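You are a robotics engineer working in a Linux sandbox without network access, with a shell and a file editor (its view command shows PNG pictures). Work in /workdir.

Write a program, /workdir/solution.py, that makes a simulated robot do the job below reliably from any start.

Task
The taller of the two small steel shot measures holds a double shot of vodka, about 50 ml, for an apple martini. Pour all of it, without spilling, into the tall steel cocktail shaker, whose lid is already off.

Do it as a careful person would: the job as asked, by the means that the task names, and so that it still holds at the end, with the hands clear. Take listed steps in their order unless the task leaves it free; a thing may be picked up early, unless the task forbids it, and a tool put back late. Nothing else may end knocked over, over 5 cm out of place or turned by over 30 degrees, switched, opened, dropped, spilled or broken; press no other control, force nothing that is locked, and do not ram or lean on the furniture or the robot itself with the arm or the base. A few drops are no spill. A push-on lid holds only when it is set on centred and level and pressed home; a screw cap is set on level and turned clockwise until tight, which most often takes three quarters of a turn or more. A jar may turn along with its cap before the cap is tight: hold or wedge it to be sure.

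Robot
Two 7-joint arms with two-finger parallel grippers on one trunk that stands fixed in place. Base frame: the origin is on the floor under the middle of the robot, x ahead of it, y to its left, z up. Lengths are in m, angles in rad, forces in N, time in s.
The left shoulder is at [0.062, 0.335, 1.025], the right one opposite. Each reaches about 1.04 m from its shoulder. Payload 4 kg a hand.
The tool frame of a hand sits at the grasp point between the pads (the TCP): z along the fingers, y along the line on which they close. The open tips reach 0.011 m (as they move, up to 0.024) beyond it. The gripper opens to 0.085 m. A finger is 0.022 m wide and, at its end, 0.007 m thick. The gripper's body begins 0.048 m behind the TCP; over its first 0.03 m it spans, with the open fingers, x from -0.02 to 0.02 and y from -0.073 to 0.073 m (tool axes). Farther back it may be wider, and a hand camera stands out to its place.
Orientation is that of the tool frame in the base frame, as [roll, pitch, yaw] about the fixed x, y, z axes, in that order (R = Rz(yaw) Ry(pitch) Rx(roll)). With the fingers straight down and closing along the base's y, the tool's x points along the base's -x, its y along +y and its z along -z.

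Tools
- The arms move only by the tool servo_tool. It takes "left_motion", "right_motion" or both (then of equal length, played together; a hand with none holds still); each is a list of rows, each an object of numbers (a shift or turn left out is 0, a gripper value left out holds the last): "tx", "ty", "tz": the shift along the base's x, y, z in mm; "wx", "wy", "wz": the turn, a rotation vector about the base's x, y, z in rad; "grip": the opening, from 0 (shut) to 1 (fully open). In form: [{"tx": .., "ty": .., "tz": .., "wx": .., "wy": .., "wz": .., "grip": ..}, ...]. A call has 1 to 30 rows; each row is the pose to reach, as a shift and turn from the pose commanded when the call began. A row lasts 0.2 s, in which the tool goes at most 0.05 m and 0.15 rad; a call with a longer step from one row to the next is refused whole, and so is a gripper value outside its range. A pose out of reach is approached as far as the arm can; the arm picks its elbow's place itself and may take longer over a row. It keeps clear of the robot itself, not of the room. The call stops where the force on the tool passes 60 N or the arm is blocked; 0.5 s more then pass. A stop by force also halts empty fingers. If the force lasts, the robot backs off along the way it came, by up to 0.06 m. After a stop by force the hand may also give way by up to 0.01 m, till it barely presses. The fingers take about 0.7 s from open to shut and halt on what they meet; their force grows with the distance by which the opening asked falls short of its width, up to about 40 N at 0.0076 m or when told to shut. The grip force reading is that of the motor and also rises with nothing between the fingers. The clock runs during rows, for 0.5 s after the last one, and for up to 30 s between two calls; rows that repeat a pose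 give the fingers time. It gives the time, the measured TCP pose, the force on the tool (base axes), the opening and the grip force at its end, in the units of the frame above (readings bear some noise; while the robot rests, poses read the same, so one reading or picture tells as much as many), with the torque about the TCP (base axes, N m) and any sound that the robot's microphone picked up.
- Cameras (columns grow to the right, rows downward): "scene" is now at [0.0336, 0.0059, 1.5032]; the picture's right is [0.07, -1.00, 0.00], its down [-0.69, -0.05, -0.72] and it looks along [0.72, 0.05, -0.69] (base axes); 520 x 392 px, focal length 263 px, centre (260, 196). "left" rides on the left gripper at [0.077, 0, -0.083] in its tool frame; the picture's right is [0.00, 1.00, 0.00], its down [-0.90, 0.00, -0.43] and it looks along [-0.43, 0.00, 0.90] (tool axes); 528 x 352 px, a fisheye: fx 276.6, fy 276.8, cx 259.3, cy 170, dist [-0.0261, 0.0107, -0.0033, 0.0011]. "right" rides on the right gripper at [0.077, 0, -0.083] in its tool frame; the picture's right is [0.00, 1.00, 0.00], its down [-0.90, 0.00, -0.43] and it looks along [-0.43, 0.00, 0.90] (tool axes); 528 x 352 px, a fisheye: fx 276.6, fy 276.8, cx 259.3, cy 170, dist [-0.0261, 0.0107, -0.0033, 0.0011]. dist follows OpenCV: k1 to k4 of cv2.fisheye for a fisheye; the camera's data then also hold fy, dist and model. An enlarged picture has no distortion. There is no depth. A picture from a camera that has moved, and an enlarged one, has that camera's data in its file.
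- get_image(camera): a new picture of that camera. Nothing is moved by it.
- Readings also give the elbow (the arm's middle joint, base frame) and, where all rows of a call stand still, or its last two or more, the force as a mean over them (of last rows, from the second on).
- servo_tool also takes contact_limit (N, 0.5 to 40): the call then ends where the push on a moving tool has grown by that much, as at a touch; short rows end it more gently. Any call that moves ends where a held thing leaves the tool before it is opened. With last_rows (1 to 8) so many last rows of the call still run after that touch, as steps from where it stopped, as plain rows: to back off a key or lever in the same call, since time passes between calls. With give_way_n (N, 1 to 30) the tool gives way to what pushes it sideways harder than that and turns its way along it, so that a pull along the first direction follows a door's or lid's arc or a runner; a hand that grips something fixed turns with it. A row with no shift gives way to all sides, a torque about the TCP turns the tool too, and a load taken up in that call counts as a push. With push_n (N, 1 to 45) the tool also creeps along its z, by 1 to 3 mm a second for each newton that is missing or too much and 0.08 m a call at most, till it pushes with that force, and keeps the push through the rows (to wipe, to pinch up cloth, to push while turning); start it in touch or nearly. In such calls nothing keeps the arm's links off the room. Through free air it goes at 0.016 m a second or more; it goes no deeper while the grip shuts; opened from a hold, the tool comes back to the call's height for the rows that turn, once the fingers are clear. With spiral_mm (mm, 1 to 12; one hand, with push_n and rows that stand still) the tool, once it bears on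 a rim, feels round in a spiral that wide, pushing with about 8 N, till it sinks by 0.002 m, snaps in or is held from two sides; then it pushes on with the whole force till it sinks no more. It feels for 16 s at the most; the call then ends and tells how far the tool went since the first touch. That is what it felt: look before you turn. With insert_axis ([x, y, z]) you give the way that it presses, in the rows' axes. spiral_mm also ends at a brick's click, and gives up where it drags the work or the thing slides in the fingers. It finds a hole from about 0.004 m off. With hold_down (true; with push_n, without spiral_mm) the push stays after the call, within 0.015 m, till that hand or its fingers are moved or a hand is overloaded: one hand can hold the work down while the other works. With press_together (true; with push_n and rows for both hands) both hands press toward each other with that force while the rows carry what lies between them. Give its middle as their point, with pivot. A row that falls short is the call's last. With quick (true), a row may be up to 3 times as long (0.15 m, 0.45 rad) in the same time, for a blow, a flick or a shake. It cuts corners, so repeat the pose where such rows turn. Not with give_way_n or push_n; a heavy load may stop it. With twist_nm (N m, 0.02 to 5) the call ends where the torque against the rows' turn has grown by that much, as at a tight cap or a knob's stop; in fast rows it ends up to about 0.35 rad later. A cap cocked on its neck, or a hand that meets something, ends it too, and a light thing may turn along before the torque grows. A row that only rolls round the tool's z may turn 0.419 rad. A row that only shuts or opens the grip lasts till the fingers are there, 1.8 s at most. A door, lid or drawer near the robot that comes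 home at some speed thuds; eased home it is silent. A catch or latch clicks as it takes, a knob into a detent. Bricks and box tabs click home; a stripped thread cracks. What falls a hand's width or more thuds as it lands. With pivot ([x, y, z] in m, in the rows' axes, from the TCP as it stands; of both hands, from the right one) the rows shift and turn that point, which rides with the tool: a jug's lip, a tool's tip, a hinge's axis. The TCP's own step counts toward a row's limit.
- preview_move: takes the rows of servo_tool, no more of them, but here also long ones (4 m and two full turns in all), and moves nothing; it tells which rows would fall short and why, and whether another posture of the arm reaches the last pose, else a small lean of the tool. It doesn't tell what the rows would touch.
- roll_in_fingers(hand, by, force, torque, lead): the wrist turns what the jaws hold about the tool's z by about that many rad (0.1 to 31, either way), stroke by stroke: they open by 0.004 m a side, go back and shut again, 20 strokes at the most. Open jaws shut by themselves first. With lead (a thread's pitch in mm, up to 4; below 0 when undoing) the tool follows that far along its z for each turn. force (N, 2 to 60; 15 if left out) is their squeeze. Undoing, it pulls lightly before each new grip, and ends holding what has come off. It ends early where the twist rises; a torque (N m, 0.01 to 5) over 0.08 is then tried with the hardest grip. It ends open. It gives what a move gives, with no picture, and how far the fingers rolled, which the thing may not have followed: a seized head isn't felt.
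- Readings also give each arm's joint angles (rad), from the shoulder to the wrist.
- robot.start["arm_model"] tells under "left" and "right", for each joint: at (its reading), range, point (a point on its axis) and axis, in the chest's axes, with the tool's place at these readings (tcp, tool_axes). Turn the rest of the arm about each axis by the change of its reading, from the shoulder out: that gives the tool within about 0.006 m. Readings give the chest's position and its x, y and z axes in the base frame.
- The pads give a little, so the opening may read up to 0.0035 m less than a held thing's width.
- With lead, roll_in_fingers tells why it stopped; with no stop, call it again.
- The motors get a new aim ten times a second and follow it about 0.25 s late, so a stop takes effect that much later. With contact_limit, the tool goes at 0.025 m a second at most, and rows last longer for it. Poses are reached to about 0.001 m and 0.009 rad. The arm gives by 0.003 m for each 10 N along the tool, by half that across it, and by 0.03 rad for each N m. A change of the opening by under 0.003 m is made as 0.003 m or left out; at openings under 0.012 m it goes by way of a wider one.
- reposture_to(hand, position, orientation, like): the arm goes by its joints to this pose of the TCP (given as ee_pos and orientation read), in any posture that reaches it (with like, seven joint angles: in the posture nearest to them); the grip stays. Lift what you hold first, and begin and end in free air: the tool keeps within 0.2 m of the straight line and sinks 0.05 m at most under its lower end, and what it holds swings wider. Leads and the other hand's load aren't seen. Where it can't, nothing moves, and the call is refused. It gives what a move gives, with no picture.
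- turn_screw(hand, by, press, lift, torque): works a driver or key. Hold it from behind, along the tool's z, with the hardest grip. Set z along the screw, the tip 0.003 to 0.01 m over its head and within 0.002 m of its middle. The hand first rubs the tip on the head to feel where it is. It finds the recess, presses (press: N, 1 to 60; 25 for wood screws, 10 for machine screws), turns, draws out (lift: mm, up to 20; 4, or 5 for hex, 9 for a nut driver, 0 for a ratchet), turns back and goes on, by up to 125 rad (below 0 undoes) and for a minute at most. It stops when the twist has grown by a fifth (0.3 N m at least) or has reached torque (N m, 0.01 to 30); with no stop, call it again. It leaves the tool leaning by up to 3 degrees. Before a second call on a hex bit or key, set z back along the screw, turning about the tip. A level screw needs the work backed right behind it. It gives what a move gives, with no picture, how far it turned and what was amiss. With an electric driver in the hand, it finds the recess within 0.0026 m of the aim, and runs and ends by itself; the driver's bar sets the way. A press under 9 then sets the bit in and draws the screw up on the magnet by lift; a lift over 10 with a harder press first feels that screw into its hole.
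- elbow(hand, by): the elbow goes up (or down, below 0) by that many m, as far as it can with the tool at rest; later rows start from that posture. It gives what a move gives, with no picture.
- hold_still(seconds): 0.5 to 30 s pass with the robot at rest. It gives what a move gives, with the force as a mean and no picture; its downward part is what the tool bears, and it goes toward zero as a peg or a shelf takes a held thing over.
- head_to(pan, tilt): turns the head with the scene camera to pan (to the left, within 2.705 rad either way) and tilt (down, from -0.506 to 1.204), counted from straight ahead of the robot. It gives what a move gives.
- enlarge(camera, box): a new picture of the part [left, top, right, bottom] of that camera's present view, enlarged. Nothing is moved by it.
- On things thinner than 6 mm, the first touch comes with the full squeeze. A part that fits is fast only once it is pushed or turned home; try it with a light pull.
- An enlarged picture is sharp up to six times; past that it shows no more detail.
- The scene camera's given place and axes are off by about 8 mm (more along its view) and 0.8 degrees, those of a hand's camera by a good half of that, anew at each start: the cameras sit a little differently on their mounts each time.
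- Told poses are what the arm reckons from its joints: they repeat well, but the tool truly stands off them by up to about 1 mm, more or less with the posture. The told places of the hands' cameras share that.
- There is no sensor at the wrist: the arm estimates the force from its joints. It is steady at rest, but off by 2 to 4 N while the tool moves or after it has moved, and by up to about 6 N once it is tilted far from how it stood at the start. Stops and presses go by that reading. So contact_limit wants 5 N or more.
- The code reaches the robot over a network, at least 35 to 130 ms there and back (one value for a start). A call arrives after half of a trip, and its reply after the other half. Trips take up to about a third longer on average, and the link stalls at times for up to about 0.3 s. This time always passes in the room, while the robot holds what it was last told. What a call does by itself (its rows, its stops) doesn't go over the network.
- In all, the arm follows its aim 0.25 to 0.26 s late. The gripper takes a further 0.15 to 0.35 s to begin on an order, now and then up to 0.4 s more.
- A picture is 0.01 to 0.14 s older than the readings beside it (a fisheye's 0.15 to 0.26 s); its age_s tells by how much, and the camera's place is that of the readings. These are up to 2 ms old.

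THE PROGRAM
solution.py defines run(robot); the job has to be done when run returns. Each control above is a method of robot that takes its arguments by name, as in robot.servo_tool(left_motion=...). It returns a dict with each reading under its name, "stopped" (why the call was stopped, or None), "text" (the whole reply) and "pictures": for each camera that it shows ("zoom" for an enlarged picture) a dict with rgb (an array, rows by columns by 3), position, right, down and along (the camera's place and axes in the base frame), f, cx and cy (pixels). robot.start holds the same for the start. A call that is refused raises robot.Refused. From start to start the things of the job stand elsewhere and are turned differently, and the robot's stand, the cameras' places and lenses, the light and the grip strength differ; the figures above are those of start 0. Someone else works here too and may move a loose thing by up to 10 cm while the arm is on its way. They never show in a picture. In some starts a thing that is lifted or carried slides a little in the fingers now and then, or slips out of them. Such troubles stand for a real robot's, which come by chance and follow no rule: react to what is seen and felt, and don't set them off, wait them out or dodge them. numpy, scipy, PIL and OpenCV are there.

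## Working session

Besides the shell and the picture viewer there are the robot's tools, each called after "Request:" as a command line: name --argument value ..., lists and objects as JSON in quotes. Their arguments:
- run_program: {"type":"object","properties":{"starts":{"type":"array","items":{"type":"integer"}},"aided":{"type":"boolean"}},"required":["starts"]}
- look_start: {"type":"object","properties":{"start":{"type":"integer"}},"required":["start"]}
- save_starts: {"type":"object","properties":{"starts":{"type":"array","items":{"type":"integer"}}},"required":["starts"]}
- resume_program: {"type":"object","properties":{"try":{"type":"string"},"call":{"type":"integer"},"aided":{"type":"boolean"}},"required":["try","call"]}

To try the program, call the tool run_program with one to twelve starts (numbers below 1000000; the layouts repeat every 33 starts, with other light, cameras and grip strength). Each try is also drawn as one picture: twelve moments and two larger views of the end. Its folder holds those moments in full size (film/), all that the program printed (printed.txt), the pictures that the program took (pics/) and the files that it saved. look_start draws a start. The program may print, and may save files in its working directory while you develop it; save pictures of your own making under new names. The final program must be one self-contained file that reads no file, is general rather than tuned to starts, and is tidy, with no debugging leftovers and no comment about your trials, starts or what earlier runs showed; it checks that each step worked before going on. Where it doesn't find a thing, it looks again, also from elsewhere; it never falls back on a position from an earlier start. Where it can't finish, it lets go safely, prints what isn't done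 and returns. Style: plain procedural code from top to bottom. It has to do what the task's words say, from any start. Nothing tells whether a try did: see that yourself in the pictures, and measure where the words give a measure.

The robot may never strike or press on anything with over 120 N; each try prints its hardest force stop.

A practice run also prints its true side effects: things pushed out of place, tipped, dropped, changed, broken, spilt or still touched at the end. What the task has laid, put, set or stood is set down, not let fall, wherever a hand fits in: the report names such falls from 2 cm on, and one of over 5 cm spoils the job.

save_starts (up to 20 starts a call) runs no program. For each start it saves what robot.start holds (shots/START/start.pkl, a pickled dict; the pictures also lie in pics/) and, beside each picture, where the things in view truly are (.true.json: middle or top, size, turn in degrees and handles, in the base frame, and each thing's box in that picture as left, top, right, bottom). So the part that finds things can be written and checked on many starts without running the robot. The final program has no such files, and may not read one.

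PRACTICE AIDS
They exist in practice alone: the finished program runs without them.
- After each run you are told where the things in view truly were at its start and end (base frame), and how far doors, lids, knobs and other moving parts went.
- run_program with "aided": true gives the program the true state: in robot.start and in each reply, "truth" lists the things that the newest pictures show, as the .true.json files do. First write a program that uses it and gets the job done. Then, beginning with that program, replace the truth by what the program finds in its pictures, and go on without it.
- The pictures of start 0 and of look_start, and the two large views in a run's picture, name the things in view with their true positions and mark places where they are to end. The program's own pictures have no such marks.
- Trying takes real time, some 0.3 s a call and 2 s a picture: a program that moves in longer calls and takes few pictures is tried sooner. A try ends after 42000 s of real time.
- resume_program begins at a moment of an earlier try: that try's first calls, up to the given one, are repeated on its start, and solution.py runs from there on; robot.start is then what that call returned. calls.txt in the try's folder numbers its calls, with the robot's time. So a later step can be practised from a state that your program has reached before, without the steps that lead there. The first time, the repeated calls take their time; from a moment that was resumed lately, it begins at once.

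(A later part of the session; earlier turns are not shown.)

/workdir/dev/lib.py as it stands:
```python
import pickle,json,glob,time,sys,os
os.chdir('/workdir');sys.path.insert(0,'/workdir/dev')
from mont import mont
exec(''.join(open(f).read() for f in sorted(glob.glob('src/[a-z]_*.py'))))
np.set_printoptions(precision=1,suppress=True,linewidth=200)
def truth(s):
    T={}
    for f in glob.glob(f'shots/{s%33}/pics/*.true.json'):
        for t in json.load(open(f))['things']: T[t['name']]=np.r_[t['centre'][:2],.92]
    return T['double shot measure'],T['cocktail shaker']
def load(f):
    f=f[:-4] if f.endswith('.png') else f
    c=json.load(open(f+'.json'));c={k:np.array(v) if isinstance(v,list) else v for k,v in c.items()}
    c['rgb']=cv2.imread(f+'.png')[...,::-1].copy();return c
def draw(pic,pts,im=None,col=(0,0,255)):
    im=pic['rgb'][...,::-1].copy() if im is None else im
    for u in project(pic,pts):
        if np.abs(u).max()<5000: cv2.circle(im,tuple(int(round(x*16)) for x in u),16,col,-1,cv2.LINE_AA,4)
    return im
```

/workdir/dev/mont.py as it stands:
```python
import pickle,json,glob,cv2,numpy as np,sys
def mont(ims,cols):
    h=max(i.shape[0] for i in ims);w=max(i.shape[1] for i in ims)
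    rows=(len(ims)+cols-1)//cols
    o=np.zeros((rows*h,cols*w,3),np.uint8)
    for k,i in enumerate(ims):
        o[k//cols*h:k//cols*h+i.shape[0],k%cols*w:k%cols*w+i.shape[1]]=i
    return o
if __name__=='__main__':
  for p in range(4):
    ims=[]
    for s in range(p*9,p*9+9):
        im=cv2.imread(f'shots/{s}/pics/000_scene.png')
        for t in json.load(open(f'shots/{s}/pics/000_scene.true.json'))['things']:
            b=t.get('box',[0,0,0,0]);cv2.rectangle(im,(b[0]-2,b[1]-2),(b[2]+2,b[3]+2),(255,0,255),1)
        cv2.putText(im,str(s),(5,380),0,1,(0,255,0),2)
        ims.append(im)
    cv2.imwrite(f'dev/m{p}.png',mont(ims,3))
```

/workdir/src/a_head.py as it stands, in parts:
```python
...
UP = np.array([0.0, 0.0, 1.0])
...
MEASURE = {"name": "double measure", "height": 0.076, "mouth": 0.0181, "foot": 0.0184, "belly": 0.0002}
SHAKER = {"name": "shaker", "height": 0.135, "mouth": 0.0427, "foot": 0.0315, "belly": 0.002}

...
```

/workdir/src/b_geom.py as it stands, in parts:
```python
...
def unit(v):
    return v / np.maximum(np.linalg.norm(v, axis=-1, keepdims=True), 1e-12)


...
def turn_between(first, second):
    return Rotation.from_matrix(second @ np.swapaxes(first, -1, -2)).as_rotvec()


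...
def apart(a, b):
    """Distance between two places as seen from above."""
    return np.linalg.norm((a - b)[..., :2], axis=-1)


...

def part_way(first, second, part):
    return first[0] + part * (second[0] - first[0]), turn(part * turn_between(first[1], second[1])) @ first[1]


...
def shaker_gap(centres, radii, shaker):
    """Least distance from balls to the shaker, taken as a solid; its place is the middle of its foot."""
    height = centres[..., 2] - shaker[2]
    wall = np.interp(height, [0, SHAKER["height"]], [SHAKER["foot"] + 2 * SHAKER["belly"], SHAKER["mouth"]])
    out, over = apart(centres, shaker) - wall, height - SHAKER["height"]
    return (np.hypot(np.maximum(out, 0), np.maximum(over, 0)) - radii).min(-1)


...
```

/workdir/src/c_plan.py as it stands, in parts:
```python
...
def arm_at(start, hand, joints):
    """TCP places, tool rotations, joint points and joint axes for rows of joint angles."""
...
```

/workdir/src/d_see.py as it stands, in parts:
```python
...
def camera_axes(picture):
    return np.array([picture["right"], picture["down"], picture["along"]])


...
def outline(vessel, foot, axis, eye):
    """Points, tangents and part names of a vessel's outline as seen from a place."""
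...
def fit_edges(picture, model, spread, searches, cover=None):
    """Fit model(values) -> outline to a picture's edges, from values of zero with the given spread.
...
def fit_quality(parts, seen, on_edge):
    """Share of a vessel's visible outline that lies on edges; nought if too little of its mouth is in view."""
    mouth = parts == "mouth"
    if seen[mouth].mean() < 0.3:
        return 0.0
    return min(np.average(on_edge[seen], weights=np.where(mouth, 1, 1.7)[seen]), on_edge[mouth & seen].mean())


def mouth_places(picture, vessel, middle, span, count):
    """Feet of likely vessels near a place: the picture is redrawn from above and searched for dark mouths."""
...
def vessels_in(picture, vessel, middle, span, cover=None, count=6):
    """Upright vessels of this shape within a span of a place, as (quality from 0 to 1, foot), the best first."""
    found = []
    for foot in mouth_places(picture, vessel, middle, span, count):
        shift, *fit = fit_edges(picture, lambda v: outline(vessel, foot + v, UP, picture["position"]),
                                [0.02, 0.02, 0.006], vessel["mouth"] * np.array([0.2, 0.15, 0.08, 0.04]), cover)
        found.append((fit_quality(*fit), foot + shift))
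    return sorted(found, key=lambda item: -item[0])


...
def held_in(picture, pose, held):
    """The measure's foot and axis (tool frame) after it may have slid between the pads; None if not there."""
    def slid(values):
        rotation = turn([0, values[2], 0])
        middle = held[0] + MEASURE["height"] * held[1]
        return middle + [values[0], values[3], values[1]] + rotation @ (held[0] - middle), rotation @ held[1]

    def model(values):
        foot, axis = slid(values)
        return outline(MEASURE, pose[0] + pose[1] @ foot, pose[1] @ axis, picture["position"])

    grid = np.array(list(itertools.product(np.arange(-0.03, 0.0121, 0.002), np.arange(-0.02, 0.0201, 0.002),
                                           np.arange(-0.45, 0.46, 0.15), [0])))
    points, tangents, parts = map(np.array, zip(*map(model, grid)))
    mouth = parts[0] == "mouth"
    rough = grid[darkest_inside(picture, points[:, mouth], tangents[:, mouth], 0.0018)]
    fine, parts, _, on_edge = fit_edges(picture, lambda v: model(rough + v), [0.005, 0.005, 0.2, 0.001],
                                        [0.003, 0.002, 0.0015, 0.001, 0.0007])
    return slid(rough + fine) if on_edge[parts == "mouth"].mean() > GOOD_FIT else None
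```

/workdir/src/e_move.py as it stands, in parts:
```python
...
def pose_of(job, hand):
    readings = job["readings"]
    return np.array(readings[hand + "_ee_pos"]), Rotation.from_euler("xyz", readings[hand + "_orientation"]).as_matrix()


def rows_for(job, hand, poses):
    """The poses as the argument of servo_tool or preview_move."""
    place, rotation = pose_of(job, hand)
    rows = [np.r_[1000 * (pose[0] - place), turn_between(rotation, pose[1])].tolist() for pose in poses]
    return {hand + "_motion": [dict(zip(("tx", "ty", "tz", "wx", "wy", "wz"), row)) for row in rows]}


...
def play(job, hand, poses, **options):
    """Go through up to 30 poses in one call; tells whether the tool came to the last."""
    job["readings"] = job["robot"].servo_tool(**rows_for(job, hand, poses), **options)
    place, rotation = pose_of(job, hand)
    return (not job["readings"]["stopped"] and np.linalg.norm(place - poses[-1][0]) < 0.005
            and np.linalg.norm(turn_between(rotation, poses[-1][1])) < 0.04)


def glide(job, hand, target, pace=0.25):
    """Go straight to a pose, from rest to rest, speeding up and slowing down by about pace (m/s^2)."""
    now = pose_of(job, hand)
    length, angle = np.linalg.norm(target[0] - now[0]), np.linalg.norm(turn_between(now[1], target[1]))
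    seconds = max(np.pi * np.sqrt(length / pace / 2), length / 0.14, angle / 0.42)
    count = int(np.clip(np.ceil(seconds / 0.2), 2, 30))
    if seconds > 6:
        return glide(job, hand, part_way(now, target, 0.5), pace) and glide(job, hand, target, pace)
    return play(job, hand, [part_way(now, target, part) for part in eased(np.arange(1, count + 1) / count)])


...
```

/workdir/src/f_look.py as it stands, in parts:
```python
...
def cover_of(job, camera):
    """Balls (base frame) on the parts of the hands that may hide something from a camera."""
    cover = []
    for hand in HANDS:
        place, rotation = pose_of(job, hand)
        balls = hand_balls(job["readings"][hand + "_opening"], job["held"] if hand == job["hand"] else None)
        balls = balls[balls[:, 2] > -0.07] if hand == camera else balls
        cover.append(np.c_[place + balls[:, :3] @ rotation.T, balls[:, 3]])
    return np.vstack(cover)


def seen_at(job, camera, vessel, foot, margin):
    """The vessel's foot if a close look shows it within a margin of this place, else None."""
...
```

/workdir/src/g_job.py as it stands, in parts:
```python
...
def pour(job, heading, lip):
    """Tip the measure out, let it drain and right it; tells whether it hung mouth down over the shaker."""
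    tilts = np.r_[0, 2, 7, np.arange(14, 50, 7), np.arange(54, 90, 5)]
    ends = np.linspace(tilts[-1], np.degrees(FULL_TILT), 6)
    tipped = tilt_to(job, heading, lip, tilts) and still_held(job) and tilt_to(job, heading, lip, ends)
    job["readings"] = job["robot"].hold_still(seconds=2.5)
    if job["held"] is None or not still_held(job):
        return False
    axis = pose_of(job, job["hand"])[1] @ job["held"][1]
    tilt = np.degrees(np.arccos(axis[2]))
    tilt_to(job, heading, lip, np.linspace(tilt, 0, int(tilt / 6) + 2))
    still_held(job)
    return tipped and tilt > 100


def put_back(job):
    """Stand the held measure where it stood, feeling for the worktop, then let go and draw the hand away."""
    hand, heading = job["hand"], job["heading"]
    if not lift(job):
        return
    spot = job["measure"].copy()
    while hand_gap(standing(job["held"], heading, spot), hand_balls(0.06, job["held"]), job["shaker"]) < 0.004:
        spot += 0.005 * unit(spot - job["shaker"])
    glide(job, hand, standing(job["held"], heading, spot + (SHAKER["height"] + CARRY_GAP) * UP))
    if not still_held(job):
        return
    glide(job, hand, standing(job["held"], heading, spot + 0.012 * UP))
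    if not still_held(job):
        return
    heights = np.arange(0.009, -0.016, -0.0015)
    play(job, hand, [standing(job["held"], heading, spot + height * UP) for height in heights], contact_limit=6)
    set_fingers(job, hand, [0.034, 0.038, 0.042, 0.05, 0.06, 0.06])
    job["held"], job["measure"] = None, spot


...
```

View /workdir/dev/v.png

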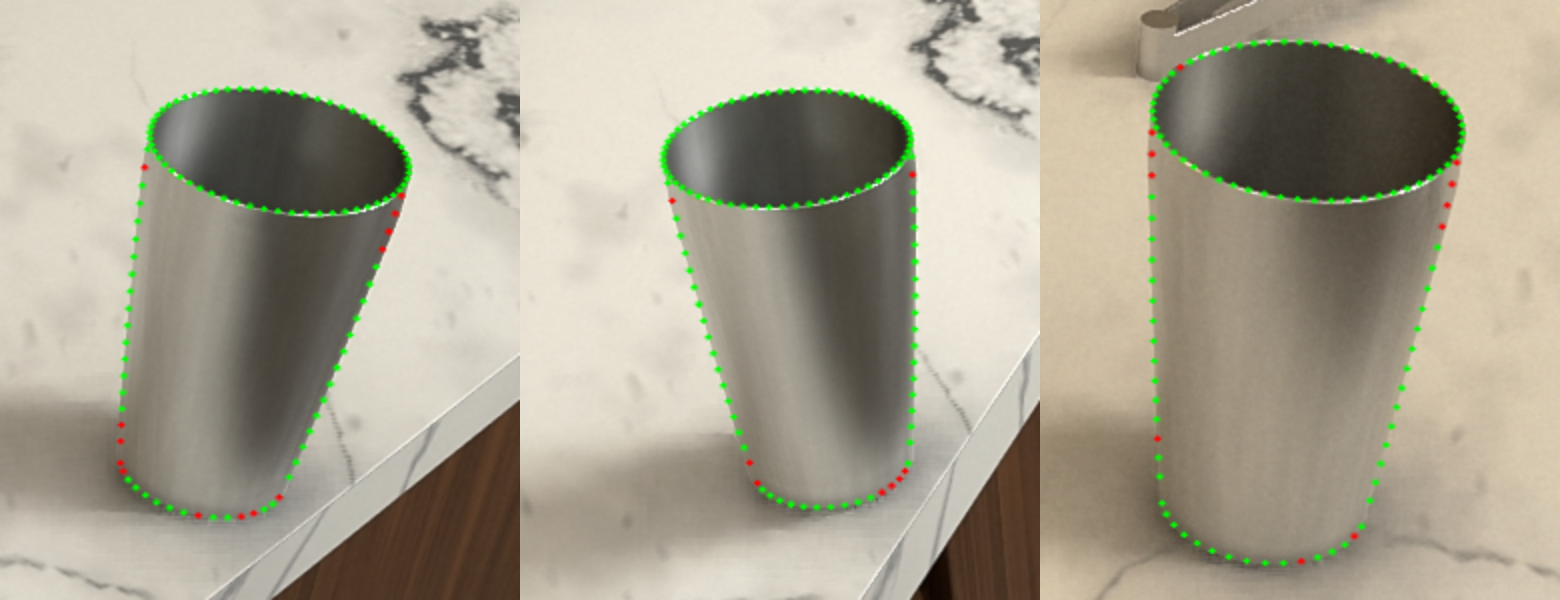

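```bash
cd /workdir && cat > dev/t5.py <<'E'
exec(open('/workdir/dev/lib.py').read())
run=sys.argv[1]
L=pickle.load(open(f'{run}/log.pkl','rb'))
files=[f for f in sorted(glob.glob(f'{run}/pics/*.png')) if '/000_' not in f]
print(len(L),len(files))
ims=[]
for e,f in zip(L,files):
    if e['held'] is None or e['name']!='enlarge' or e['kw']['camera']=='scene' or 'seen_at' in e['stage']: continue
    p=load(f);h=e['hand'];pose=pose_of({'readings':e['readings']},h)
    p['position']=p['position']+pose[1]@e['offsets'][h]
    held=e['held'];r=held_in(p,pose,held)
    print(f,held[0]*1000,r and (r[0]-held[0])*1000)
    im=draw(p,outline(MEASURE,pose[0]+pose[1]@held[0],pose[1]@held[1],p['position'])[0],col=(0,255,0))
    if r: im=draw(p,outline(MEASURE,pose[0]+pose[1]@r[0],pose[1]@r[1],p['position'])[0],im)
    ims.append(im)
cv2.imwrite('dev/v.png',mont(ims,3))
E
python3 dev/t5.py runs/010_start0
```

```text
23 23
runs/010_start0/pics/033_zoom.png [-39.1  -0.3  22.8] [-0.7  0.8  0.5]
runs/010_start0/pics/035_zoom.png [-39.1  -0.3  22.8] [-0.6  1.1  0.8]
runs/010_start0/pics/045_zoom.png [-39.1  -0.3  22.8] [ 0.   0.4 11.5]
runs/010_start0/pics/050_zoom.png [-39.1   0.1  34.4] [-0.1 -0.1 -2.1]
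runs/010_start0/pics/053_zoom.png [-39.1   0.1  34.4] [-0.5 -0.2 -4.6]
runs/010_start0/pics/055_zoom.png [-39.6  -0.1  29.8] [ 0.2  0.5 -6.8]
```

View /workdir/dev/v.png

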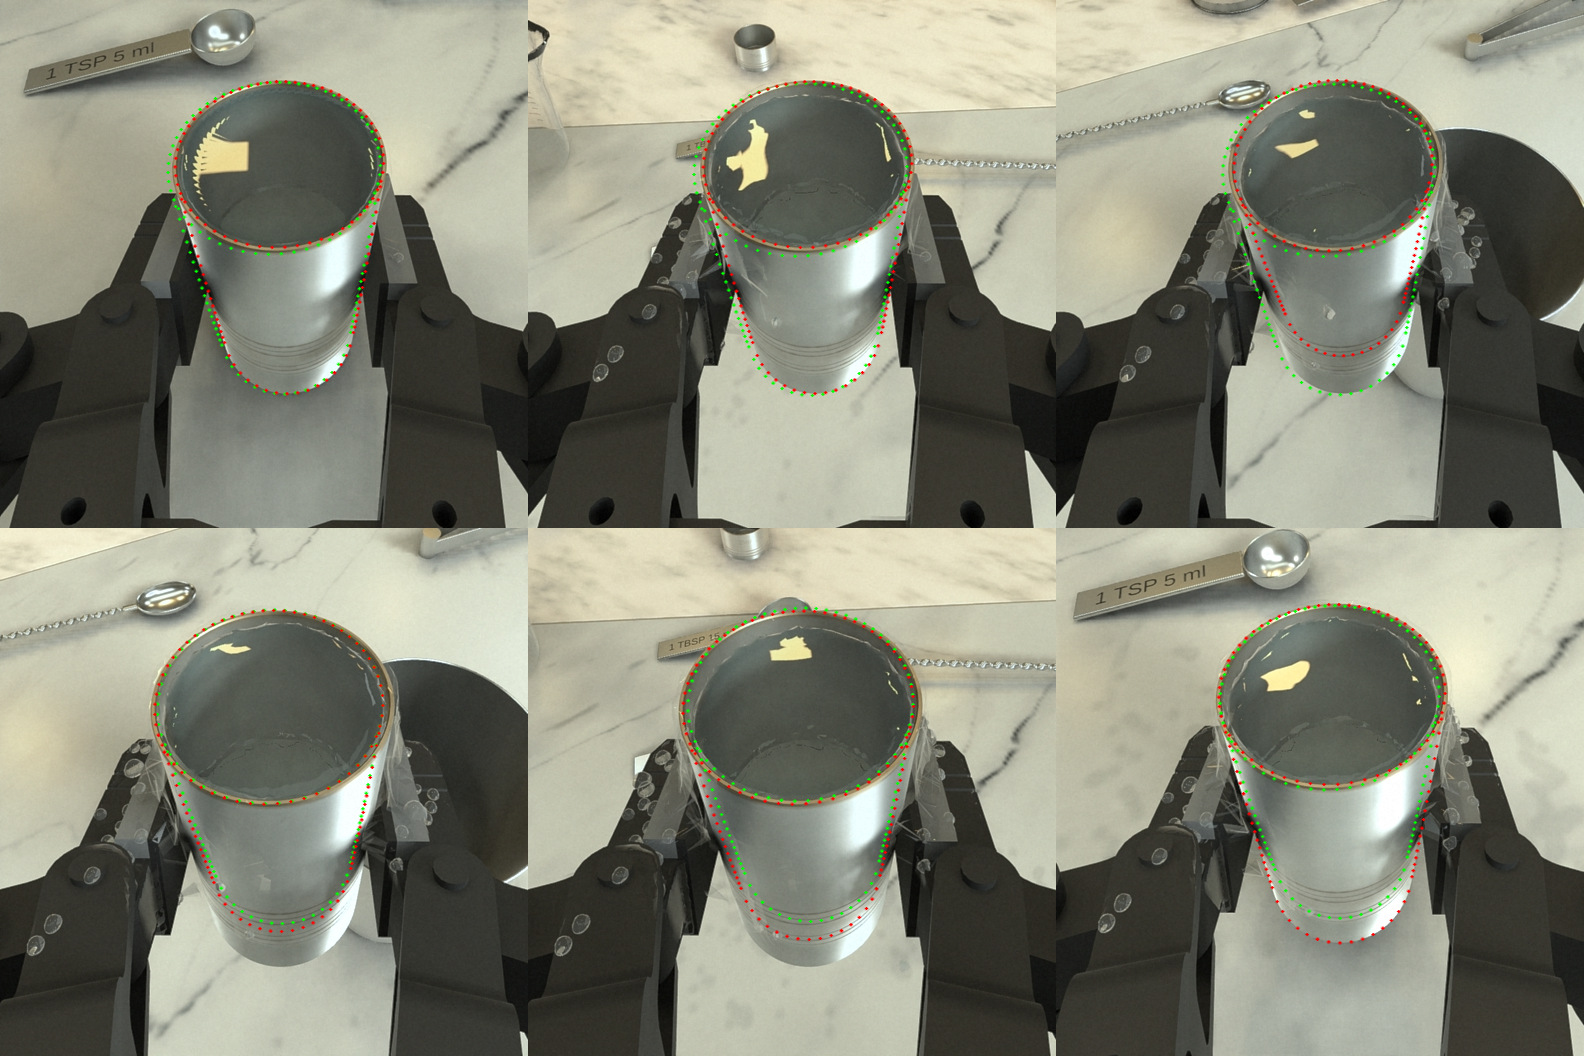

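```bash
cd /workdir && python3 - <<'E'
import re
def sub(f,a,b):
    s=open(f).read(); assert s.count(a)==1,(f,a,s.count(a)); open(f,'w').write(s.replace(a,b))
sub('src/a_head.py','"mouth": 0.0427, "foot": 0.0315, "belly": 0.002}','"mouth": 0.0427, "foot": 0.0303, "belly": 0.0015}')
sub('src/b_geom.py','SHAKER["foot"] + 2 * SHAKER["belly"]','SHAKER["foot"] + 3 * SHAKER["belly"]')
sub('src/d_see.py','''    found = []
    for foot in mouth_places(picture, vessel, middle, span, count):
        shift, *fit = fit_edges(picture, lambda v: outline(vessel, foot + v, UP, picture["position"]),
                                [0.02, 0.02, 0.006], vessel["mouth"] * np.array([0.2, 0.15, 0.08, 0.04]), cover)
        found.append((fit_quality(*fit), foot + shift))
''','''    def model(values):
        shape = dict(vessel, foot=vessel["foot"] * (1 + values[5]))
        return outline(shape, foot + values[:3], unit(np.r_[values[3:5], 1]), picture["position"])

    found = []
    for foot in mouth_places(picture, vessel, middle, span, count):
        values, *fit = fit_edges(picture, model, [0.02, 0.02, 0.006, 0.006, 0.006, 0.025],
                                 vessel["mouth"] * np.array([0.2, 0.15, 0.08, 0.05, 0.04]), cover)
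        found.append((fit_quality(*fit), foot + values[:3] + np.r_[values[3:5], 0] * 0.6 * vessel["height"]))
''')
sub('src/d_see.py','''    grid = np.array(list(itertools.product(np.arange(-0.03, 0.0121, 0.002)''','''    values, parts, _, on_edge = fit_edges(picture, model, [0.002, 0.002, 0.01, 0.001], [0.002, 0.0015, 0.001, 0.0007])
    if on_edge[parts == "mouth"].mean() > 0.8 and np.linalg.norm(values[:2]) < 0.0025:
        return held
    grid = np.array(list(itertools.product(np.arange(-0.03, 0.0121, 0.002)''')
sub('src/f_look.py','''        cover.append(np.c_[place + balls[:, :3] @ rotation.T, balls[:, 3]])
''','''        cover.append(np.c_[place + balls[:, :3] @ rotation.T, balls[:, 3]])
        joints = arm_at(job["start"], hand, job["readings"][hand + "_joint angles"])[2][0]
        links = np.linspace(joints[[1, 3]], joints[[3, 5]], 9).reshape(-1, 3)
        cover.append(np.c_[links, np.full(len(links), 0.06)])
''')
sub('src/f_look.py','on the parts of the hands that','on the parts of the arms that')
sub('src/e_move.py','''    """Go through up to 30 poses in one call; tells whether the tool came to the last."""
    job["readings"] = job["robot"].servo_tool(**rows_for(job, hand, poses), **options)
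    place, rotation = pose_of(job, hand)
    return (not job["readings"]["stopped"] and np.linalg.norm(place - poses[-1][0]) < 0.005
            and np.linalg.norm(turn_between(rotation, poses[-1][1])) < 0.04)
''','''    """Go through poses, one a row unless the step is too long; tells whether the tool came to the last."""
    steps = []
    for first, second in zip([pose_of(job, hand)] + poses, poses):
        count = int(max(np.divide(gap_between(first, second), [0.048, 0.145]))) + 1
        steps += [part_way(first, second, (k + 1) / count) for k in range(count)]
    for k in range(0, len(steps), 30):
        job["readings"] = job["robot"].servo_tool(**rows_for(job, hand, steps[k:k + 30]), **options)
        if job["readings"]["stopped"]:
            return False
    return np.all(np.less(gap_between(pose_of(job, hand), poses[-1]), [0.005, 0.04]))
''')
sub('src/e_move.py','''np.linalg.norm(target[0] - now[0]), np.linalg.norm(turn_between(now[1], target[1]))''','gap_between(now, target)')
sub('src/b_geom.py','''def part_way(''','''def gap_between(first, second):
    """Distance and angle from one pose to another."""
    return np.linalg.norm(second[0] - first[0]), np.linalg.norm(turn_between(first[1], second[1]))


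def part_way(''')
sub('src/g_job.py','tilts = np.r_[0, 2, 7, np.arange(14, 50, 7), np.arange(54, 90, 5)]','tilts = np.r_[0, 2, 7, np.arange(13, 50, 6), np.arange(54, 90, 5)]')
E
cat > dev/t6.py <<'E'
exec(open('/workdir/dev/lib.py').read())
for run,s in (('010_start7',7),('010_start0',0)):
  L=pickle.load(open(f'runs/{run}/log.pkl','rb'))
  files=[f for f in sorted(glob.glob(f'runs/{run}/pics/*.png')) if '/000_' not in f]
  m,sh=truth(s)
  for e,f in zip(L,files):
    if e['name']!='enlarge' or e['held'] is not None: continue
    p=load(f);out=[]
    for V,t in ((MEASURE,m),(SHAKER,sh)):
        c=p['position']+p['along']*(0.92+V['height']/2-p['position'][2])/p['along'][2];c[2]=.92
        if p['along'][2]>-.1: continue
        r=vessels_in(p,V,c,.04,None,4)
        if r: out.append((V['name'][:3],round(float(r[0][0]),2),((r[0][1]-t)*1000).round(1) if apart(r[0][1],t)<.05 else '-'))
    print(f[-12:],out)
E
python3 dev/t6.py; python3 dev/t5.py runs/010_start0; bash dev/build.sh 1
```

```text
007_zoom.png []
009_zoom.png []
010_zoom.png []
011_zoom.png []
014_zoom.png [('dou', 0.09, '-'), ('sha', 0.21, '-')]
015_zoom.png []
016_zoom.png []
019_zoom.png [('dou', 0.31, '-'), ('sha', 0.36, '-')]
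020_zoom.png [('dou', 0.33, '-'), ('sha', 0.24, '-')]
021_zoom.png [('dou', 0.36, '-'), ('sha', 0.29, '-')]
024_zoom.png []
025_zoom.png []
028_zoom.png [('sha', 0.19, '-')]
029_zoom.png []
030_zoom.png [('dou', 0.37, '-'), ('sha', 0.17, '-')]
034_zoom.png []
035_zoom.png []
038_zoom.png []
039_zoom.png []
043_zoom.png []
044_zoom.png []
050_zoom.png []
051_zoom.png []
055_zoom.png []
058_zoom.png []
059_zoom.png []
060_zoom.png []
007_zoom.png []
009_zoom.png [('sha', 0.18, '-')]
016_zoom.png []
018_zoom.png []
021_zoom.png [('dou', 0.98, array([-6.4,  0.4, -0.2])), ('sha', 0.33, '-')]
023_zoom.png [('dou', 0.96, array([-7.3, -0.6,  0.5]))]
063_zoom.png [('dou', 0.13, '-'), ('sha', 0.11, '-')]
23 23
runs/010_start0/pics/033_zoom.png [-39.1  -0.3  22.8] [0. 0. 0.]
runs/010_start0/pics/035_zoom.png [-39.1  -0.3  22.8] [0. 0. 0.]
runs/010_start0/pics/045_zoom.png [-39.1  -0.3  22.8] [0. 0. 0.]
runs/010_start0/pics/050_zoom.png [-39.1   0.1  34.4] [0. 0. 0.]
runs/010_start0/pics/053_zoom.png [-39.1   0.1  34.4] [0. 0. 0.]
runs/010_start0/pics/055_zoom.png [-39.6  -0.1  29.8] [0. 0. 0.]
```

```bash
cd /workdir && python3 - <<'E'
s=open('dev/t6.py').read()
s=s.replace("c=p['position']+p['along']*(0.92+V['height']/2-p['position'][2])/p['along'][2];c[2]=.92\n        if p['along'][2]>-.1: continue",
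"H,W=p['rgb'].shape[:2];d=np.array([(W/2-p['cx'])/p['f'],(H/2-p['cy'])/p['f'],1])@camera_axes(p)\n        c=p['position']+d*(0.92+V['height']/2-p['position'][2])/d[2];c[2]=.92")
open('dev/t6.py','w').write(s)
E
python3 dev/t6.py
```

```text
007_zoom.png [('dou', 0.95, array([11.4,  5.3, -0.9])), ('sha', 0.1, '-')]
009_zoom.png [('dou', 0.27, '-'), ('sha', 0.86, array([17.7,  4.1, -3.5]))]
010_zoom.png [('dou', 0.33, '-'), ('sha', 0.25, '-')]
011_zoom.png [('dou', 0.39, '-'), ('sha', 0.26, '-')]
014_zoom.png [('dou', 0.26, '-'), ('sha', 0.9, array([18.8, -5. , -1.6]))]
015_zoom.png [('dou', 0.37, '-'), ('sha', 0.27, '-')]
016_zoom.png [('dou', 0.32, '-'), ('sha', 0.27, '-')]
019_zoom.png [('dou', 0.38, '-'), ('sha', 0.34, '-')]
020_zoom.png [('dou', 0.39, '-'), ('sha', 0.28, '-')]
021_zoom.png [('dou', 0.32, '-'), ('sha', 0.22, '-')]
024_zoom.png [('dou', 0.23, '-'), ('sha', 0.72, array([15.5, -8.8,  0.9]))]
025_zoom.png [('dou', 0.18, '-'), ('sha', 0.2, '-')]
028_zoom.png [('dou', 0.37, '-'), ('sha', 0.22, '-')]
029_zoom.png [('dou', 0.38, '-'), ('sha', 0.29, '-')]
030_zoom.png [('dou', 0.36, '-'), ('sha', 0.26, '-')]
034_zoom.png [('dou', 0.25, '-'), ('sha', 0.22, '-')]
035_zoom.png [('dou', 0.47, '-'), ('sha', 0.37, '-')]
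038_zoom.png [('dou', 0.43, '-'), ('sha', 0.25, '-')]
039_zoom.png [('dou', 0.21, '-'), ('sha', 0.15, '-')]
043_zoom.png [('dou', 0.32, '-'), ('sha', 0.21, '-')]
044_zoom.png [('dou', 0.22, '-'), ('sha', 0.33, '-')]
050_zoom.png [('dou', 0.16, '-'), ('sha', 0.48, array([-2.4, -2.1, -1.2]))]
051_zoom.png [('dou', 0.21, '-'), ('sha', 0.24, '-')]
055_zoom.png [('dou', 0.27, '-'), ('sha', 0.22, '-')]
058_zoom.png [('dou', 0.35, '-'), ('sha', 0.32, '-')]
059_zoom.png [('dou', 0.29, '-'), ('sha', 0.3, '-')]
060_zoom.png [('dou', 0.23, '-'), ('sha', 0.19, '-')]
007_zoom.png [('dou', 0.89, array([ 4.6, 10.5,  1.5])), ('sha', 0.18, '-')]
009_zoom.png [('dou', 0.22, '-'), ('sha', 0.83, array([3.2, 5.2, 2.2]))]
016_zoom.png [('dou', 0.99, array([-7.1, -1. , -1. ])), ('sha', 0.17, '-')]
018_zoom.png [('dou', 1.0, array([-6.9, -1.1, -0.2])), ('sha', 0.31, '-')]
021_zoom.png [('dou', 0.98, array([-6.3,  0.4, -0.2])), ('sha', 0.06, '-')]
023_zoom.png [('dou', 0.95, array([-6.4,  0.3, -0.3]))]
063_zoom.png [('dou', 0.22, '-'), ('sha', 0.62, array([-6.5,  2.7, -0.7]))]
```

Request:
run_program --starts '[0,7,2,8]' --aided true

```text
start 0: the program ran to its end; ended at 100 s after 65 calls; force stops 0; side effects: none; picture: runs/011_start0/film.png
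truly, at the start (base frame, m): double shot measure middle [0.608, 0.225, 0.958], turned -130.0 degrees; cocktail shaker middle [0.79, -0.087, 0.988], turned -127.0 degrees
truly, at the end (base frame, m): double shot measure middle [0.609, 0.225, 0.958], turned -129.0 degrees; cocktail shaker middle [0.79, -0.087, 0.988], turned -127.0 degrees; bar spoon middle [0.849, 0.198, 0.932], turned -50.0 degrees; ice tongs middle [1.112, -0.11, 0.931], turned -42.0 degrees; lemon half middle [0.288, 0.751, 0.932], turned 95.0 degrees; side plate middle [0.322, 0.76, 0.93], turned -45.0 degrees; lemon half middle [0.346, 0.736, 0.932], turned -45.0 degrees; lemon half middle [0.331, 0.793, 0.932], turned 25.0 degrees; cocktail strainer middle [1.119, 0.075, 0.927], turned -37.0 degrees; shaker lid middle [1.068, 0.205, 0.948], turned -45.0 degrees

start 7: the program ran to its end; ended at 111 s after 57 calls; force stops 0; side effects: none; picture: runs/011_start7/film.png
truly, at the start (base frame, m): double shot measure middle [0.416, -0.271, 0.958], turned 43.0 degrees; cocktail shaker middle [0.374, -0.846, 0.988], turned 41.0 degrees; lemon half middle [0.685, 0.227, 0.932], turned 50.0 degrees; side plate middle [0.715, 0.21, 0.93], turned -90.0 degrees; lemon half middle [0.715, 0.175, 0.932], turned -90.0 degrees; lemon half middle [0.745, 0.227, 0.932], turned -20.0 degrees
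truly, at the end (base frame, m): double shot measure middle [0.414, -0.276, 0.958], turned 47.0 degrees; cocktail shaker middle [0.374, -0.846, 0.988], turned 41.0 degrees; ice tongs middle [0.658, -0.965, 0.931], turned -87.0 degrees

start 2: the program ran to its end; ended at 127 s after 102 calls; force stops 0; side effects: none; picture: runs/011_start2/film.png
truly, at the start (base frame, m): double shot measure middle [0.819, 0.11, 0.958], turned -156.0 degrees; cocktail shaker middle [0.904, -0.113, 0.988], turned 122.0 degrees
truly, at the end (base frame, m): double shot measure middle [0.819, 0.111, 0.958], turned -155.0 degrees; cocktail shaker middle [0.904, -0.113, 0.988], turned 122.0 degrees; ice tongs middle [1.148, -0.075, 0.931], turned -42.0 degrees; cocktail strainer middle [1.154, 0.11, 0.927], turned -37.0 degrees; bar spoon middle [0.884, 0.233, 0.932], turned -50.0 degrees; lemon half middle [0.324, 0.787, 0.932], turned 95.0 degrees; side plate middle [0.357, 0.795, 0.93], turned -45.0 degrees; lemon half middle [0.381, 0.771, 0.932], turned -45.0 degrees; shaker lid middle [1.103, 0.24, 0.948], turned -45.0 degrees; lemon half middle [0.366, 0.829, 0.932], turned 25.0 degrees

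start 8: the program ran to its end; ended at 134 s after 94 calls; force stops 0; side effects: none; picture: runs/011_start8/film.png
truly, at the start (base frame, m): double shot measure middle [0.863, 0.053, 0.958], turned -119.0 degrees; cocktail shaker middle [0.944, -0.008, 0.988], turned -124.0 degrees
truly, at the end (base frame, m): double shot measure middle [0.864, 0.052, 0.958], turned -119.0 degrees; cocktail shaker middle [0.944, -0.008, 0.988], turned -124.0 degrees; bar spoon middle [0.955, 0.162, 0.932], turned -50.0 degrees; ice tongs middle [1.218, -0.146, 0.931], turned -42.0 degrees; shaker lid middle [1.174, 0.17, 0.948], turned -45.0 degrees; cocktail strainer middle [1.225, 0.039, 0.927], turned -37.0 degrees; measuring teaspoon middle [0.752, 0.307, 0.923], turned -36.0 degrees; measuring tablespoon middle [0.818, 0.36, 0.925], turned -41.0 degrees
```

```bash
cd /workdir && cat > dev/log.sh <<'E'
grep -v '^ *$' runs/$1/printed.txt | sed -E 's/ q=\[[^]]*\]//; s/ F\[[^]]*\]//; s/servo_tool/s/; s/double measure/M/; s/  +/ /g' | cut -c1-170
E
cat > dev/held.py <<'E'
exec(open('/workdir/dev/lib.py').read())
# one row per run: the in-hand pictures and the last looks
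rows=[]
for run in sys.argv[1:]:
    L=pickle.load(open(f'runs/{run}/log.pkl','rb'))
    files=[f for f in sorted(glob.glob(f'runs/{run}/pics/*.png')) if '/000_' not in f][-len(L):]
    ims=[]
    for e,f in zip(L,files):
        if e['name']=='enlarge' and e['kw']['camera']!='scene' and 'seen_at' not in e['stage'] and 'put_back' not in e['stage']:
            im=cv2.imread(f);h,w=im.shape[:2]
            im=cv2.resize(im[h//10:-h//10,w//10:-w//10],(266,266),interpolation=cv2.INTER_AREA)
            cv2.putText(im,run[4:]+' '+f[-12:-9],(3,14),0,.5,(0,0,255),1);ims.append(im)
    rows.append(mont(ims[:7],7))
cv2.imwrite('dev/v.png',mont(rows,1))
E
python3 dev/held.py 011_start0 011_start7 011_start2 011_start8; bash dev/log.sh 011_start2 | grep -v vessels_in
```

```text
 #1 reposture_to[0] t=8.1 left [0.0866, 0.6866, 1.2407] open 0.0853 
 #2 reposture_to[0] t=16.2 right [0.0504, -0.6875, 1.2411] open 0.0853 
 #3 head_to[0] t=17.4 left [0.0869, 0.6863, 1.2408] open 0.0853 
seen_at scene M None
seen_at scene M None
seen_at scene M None
 #8 head_to[0] t=20.4 left [0.0869, 0.6864, 1.2407] open 0.0853 
seen_at scene M [0.8102 0.1029 0.92 ] err [-8.8 -7.1 0. ]
 #11 head_to[0] t=22.8 left [0.0869, 0.6863, 1.2408] open 0.0853 
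seen_at scene shaker [ 0.9107 -0.123 0.92 ] err [ 6.7 -10. 0. ]
 #14 reposture_to[0] t=32.7 right [0.3588, -0.1344, 1.2405] open 0.0853 
 #15 reposture_to[0] t=40.5 right [0.7425, 0.1062, 1.1547] open 0.0853 cup [-158.9 -7.6 138.7] tilt 0 
 #16 preview every row is in reach
hover right cost 5.17 head -3 pitch 20
camera_offset [-0.0001 0.0032 0.0051]
seen_at right M [0.8193 0.1103 0.9219] err [0.3 0.3 1.9]
seen_at right shaker [ 0.9063 -0.1163 0.92 ] err [ 2.3 -3.3 0. ]
 #20 s[6] t=43.8 right [0.7565, 0.1137, 1.0852] open 0.0853 cup [-98.6 0.6 101.9] tilt 0 
seen_at right M [0.819 0.1108 0.9224] err [0. 0.8 2.4]
seen_at right shaker [ 0.9063 -0.1161 0.9219] err [ 2.3 -3.1 1.9]
 #23 s[7] t=46.4 right [0.762, 0.1133, 0.9969] open 0.0853 cup [-16.6 0.4 67.1] tilt 0 
seen_at right M [0.8193 0.1107 0.9226] err [0.3 0.7 2.6]
seen_at right shaker [ 0.9063 -0.1156 0.921 ] err [ 2.3 -2.6 1. ]
 #26 s[6] t=48.9 right [0.8116, 0.1107, 0.9671] open 0.0853 cup [-6. 0.4 10.1] tilt 0 
seen_at right M [0.8192 0.1112 0.9226] err [0.2 1.2 2.6]
 #28 s[2] t=50.1 right [0.8115, 0.1115, 0.9674] open 0.0853 cup [-6.3 1.1 10.3] tilt 0 
seen_at right M [0.8191 0.1104 0.9224] err [0.1 0.4 2.4]
 #30 s[2] t=51.4 right [0.8112, 0.111, 0.9676] open 0.0853 cup [-6.4 0.6 10.6] tilt 0 
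seen_at right M [0.8197 0.1104 0.9225] err [0.7 0.4 2.5]
reach_around True
 #32 s[3] t=53.7 right [0.8114, 0.111, 0.9675] open 0.0473 cup [-6.3 0.6 10.4] tilt 0 
 #33 s[1] t=55.0 right [0.8113, 0.111, 0.9675] open 0.0432 cup [-6.3 0.7 10.5] tilt 0 
 #34 s[1] t=56.4 right [0.8113, 0.111, 0.9674] open 0.0405 cup [-6.2 0.6 10.5] tilt 0 
 #35 s[1] t=57.8 right [0.8113, 0.1112, 0.9676] open 0.0373 cup [-6.4 -0.1 10.5] tilt 0 
 #36 s[1] t=59.1 right [0.8114, 0.1111, 0.9677] open 0.0365 cup [-6.5 -0.2 10.4] tilt 0 
 #37 s[1] t=60.4 right [0.8114, 0.1111, 0.9677] open 0.0365 cup [-6.6 -0.2 10.4] tilt 0 
 #38 s[1] t=61.7 right [0.8115, 0.1112, 0.9677] open 0.0365 cup [-6.6 -0.1 10.4] tilt 0 
held_in d [0. 0. 0.] axis [0. 0. 0.]
 #40 s[9] t=64.3 right [0.8118, 0.11, 1.1242] open 0.0365 cup [-6.1 -0.3 9.9] tilt 0 
held_in d [0. 0. 0.] axis [0. 0. 0.]
lift True
seen_at right shaker [ 0.9055 -0.1157 0.9226] err [ 1.5 -2.7 2.6]
 #43 preview every row is in reach
choose_pour [ 3. -55.]
 #44 s[10] t=67.8 right [0.8544, -0.0596, 1.1252] open 0.0365 cup [-6.1 -0.2 10.3] tilt 0 
held_in d [0. 0. 0.] axis [0. 0. 0.]
seen_at right shaker None
seen_at scene shaker None
 #50 s[8] t=72.0 right [0.7604, -0.0634, 1.1589] open 0.0365 cup [-6.7 -0. 10.5] tilt 0 
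seen_at right shaker [ 0.9066 -0.1138 0.9187] err [ 2.6 -0.8 -1.3]
 #52 preview every row is in reach
choose_pour [ 39. -55.]
 #53 s[8] t=75.7 right [0.8329, -0.0981, 1.1252] open 0.0365 cup [-6.2 0.6 10. ] tilt 0 
held_in d [0. 0. 0.] axis [0. 0. 0.]
seen_at right shaker None
seen_at scene shaker None
seen_at scene shaker None
seen_at scene shaker None
 #61 s[8] t=81.3 right [0.759, -0.1581, 1.1582] open 0.0365 cup [-6. -0.2 10.5] tilt 0 
seen_at right shaker [ 0.9055 -0.1121 0.9194] err [ 1.5 0.9 -0.6]
 #63 preview every row is in reach
choose_pour [ 27. -55.]
 #64 s[8] t=85.0 right [0.8366, -0.0829, 1.1255] open 0.0365 cup [-6.4 -0.6 10.3] tilt 0 
held_in d [0. 0. 0.] axis [0. 0. 0.]
seen_at right shaker None
seen_at scene shaker None
 #70 s[8] t=90.0 right [0.7535, -0.1242, 1.159] open 0.0365 cup [-6. 0.1 9.9] tilt 0 
seen_at right shaker [ 0.9065 -0.1124 0.9186] err [ 2.5 0.6 -1.4]
 #72 preview every row is in reach
choose_pour [ 27. -55.]
 #73 s[8] t=93.0 right [0.8373, -0.0834, 1.1244] open 0.0365 cup [-6.2 -0. 10.3] tilt 0 
held_in d [0. 0. 0.] axis [0. 0. 0.]
seen_at right shaker None
seen_at scene shaker None
 #79 s[8] t=97.4 right [0.7531, -0.1254, 1.1597] open 0.0365 cup [-6.5 0.1 10.6] tilt 0 
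seen_at right shaker [ 0.9068 -0.1122 0.9191] err [ 2.8 0.8 -0.9]
 #81 preview every row is in reach
choose_pour [ 27. -55.]
 #82 s[8] t=100.5 right [0.8379, -0.0825, 1.1245] open 0.0365 cup [-6.5 -0.4 9.9] tilt 0 
held_in d [0. 0. 0.] axis [0. 0. 0.]
seen_at right shaker None
seen_at right shaker None
seen_at scene shaker None
 #89 s[8] t=105.1 right [0.754, -0.1247, 1.159] open 0.0365 cup [-5.7 -0.2 10.5] tilt 0 
seen_at right shaker [ 0.9071 -0.1126 0.9192] err [ 3.1 0.4 -0.8]
Not done: the shaker's mouth could not be seen from close by.
 #91 s[5] t=107.1 right [0.7542, -0.1245, 1.1243] open 0.0365 cup [-6.2 -0. 10.3] tilt 0 
held_in d [0. 0. 0.] axis [0. 0. 0.]
lift True
 #93 s[11] t=110.9 right [0.811, 0.1106, 1.1251] open 0.0365 cup [-6.1 0.2 9.7] tilt 0 
held_in d [0. 0. 0.] axis [0. 0. 0.]
 #95 s[9] t=113.7 right [0.8118, 0.1114, 0.9801] open 0.0365 cup [-6.1 0.1 9.9] tilt 0 
held_in d [0. 0. 0.] axis [0. 0. 0.]
 #97 s[17] t=117.3 right [0.8117, 0.1112, 0.9677] open 0.0365 cup [-6.6 -0.2 10.2] tilt 0 stopped in row 13 (right hand): the force on the tool changed by as much as was 
 #98 s[6] t=119.7 right [0.8116, 0.1106, 0.9675] open 0.0608 cup [-6.4 -0.8 10.2] tilt 0 
put_back None
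 #99 s[10] t=123.1 right [0.8112, 0.1106, 1.1618] open 0.0608 cup [-188.9 -0.9 77. ] tilt 0 
 #100 preview every row is in reach
 #101 s[12] t=126.4 right [0.9069, -0.1119, 1.122] open 0.0608 cup [-150.1 -238. 71.6] tilt 0 
real time 379
```

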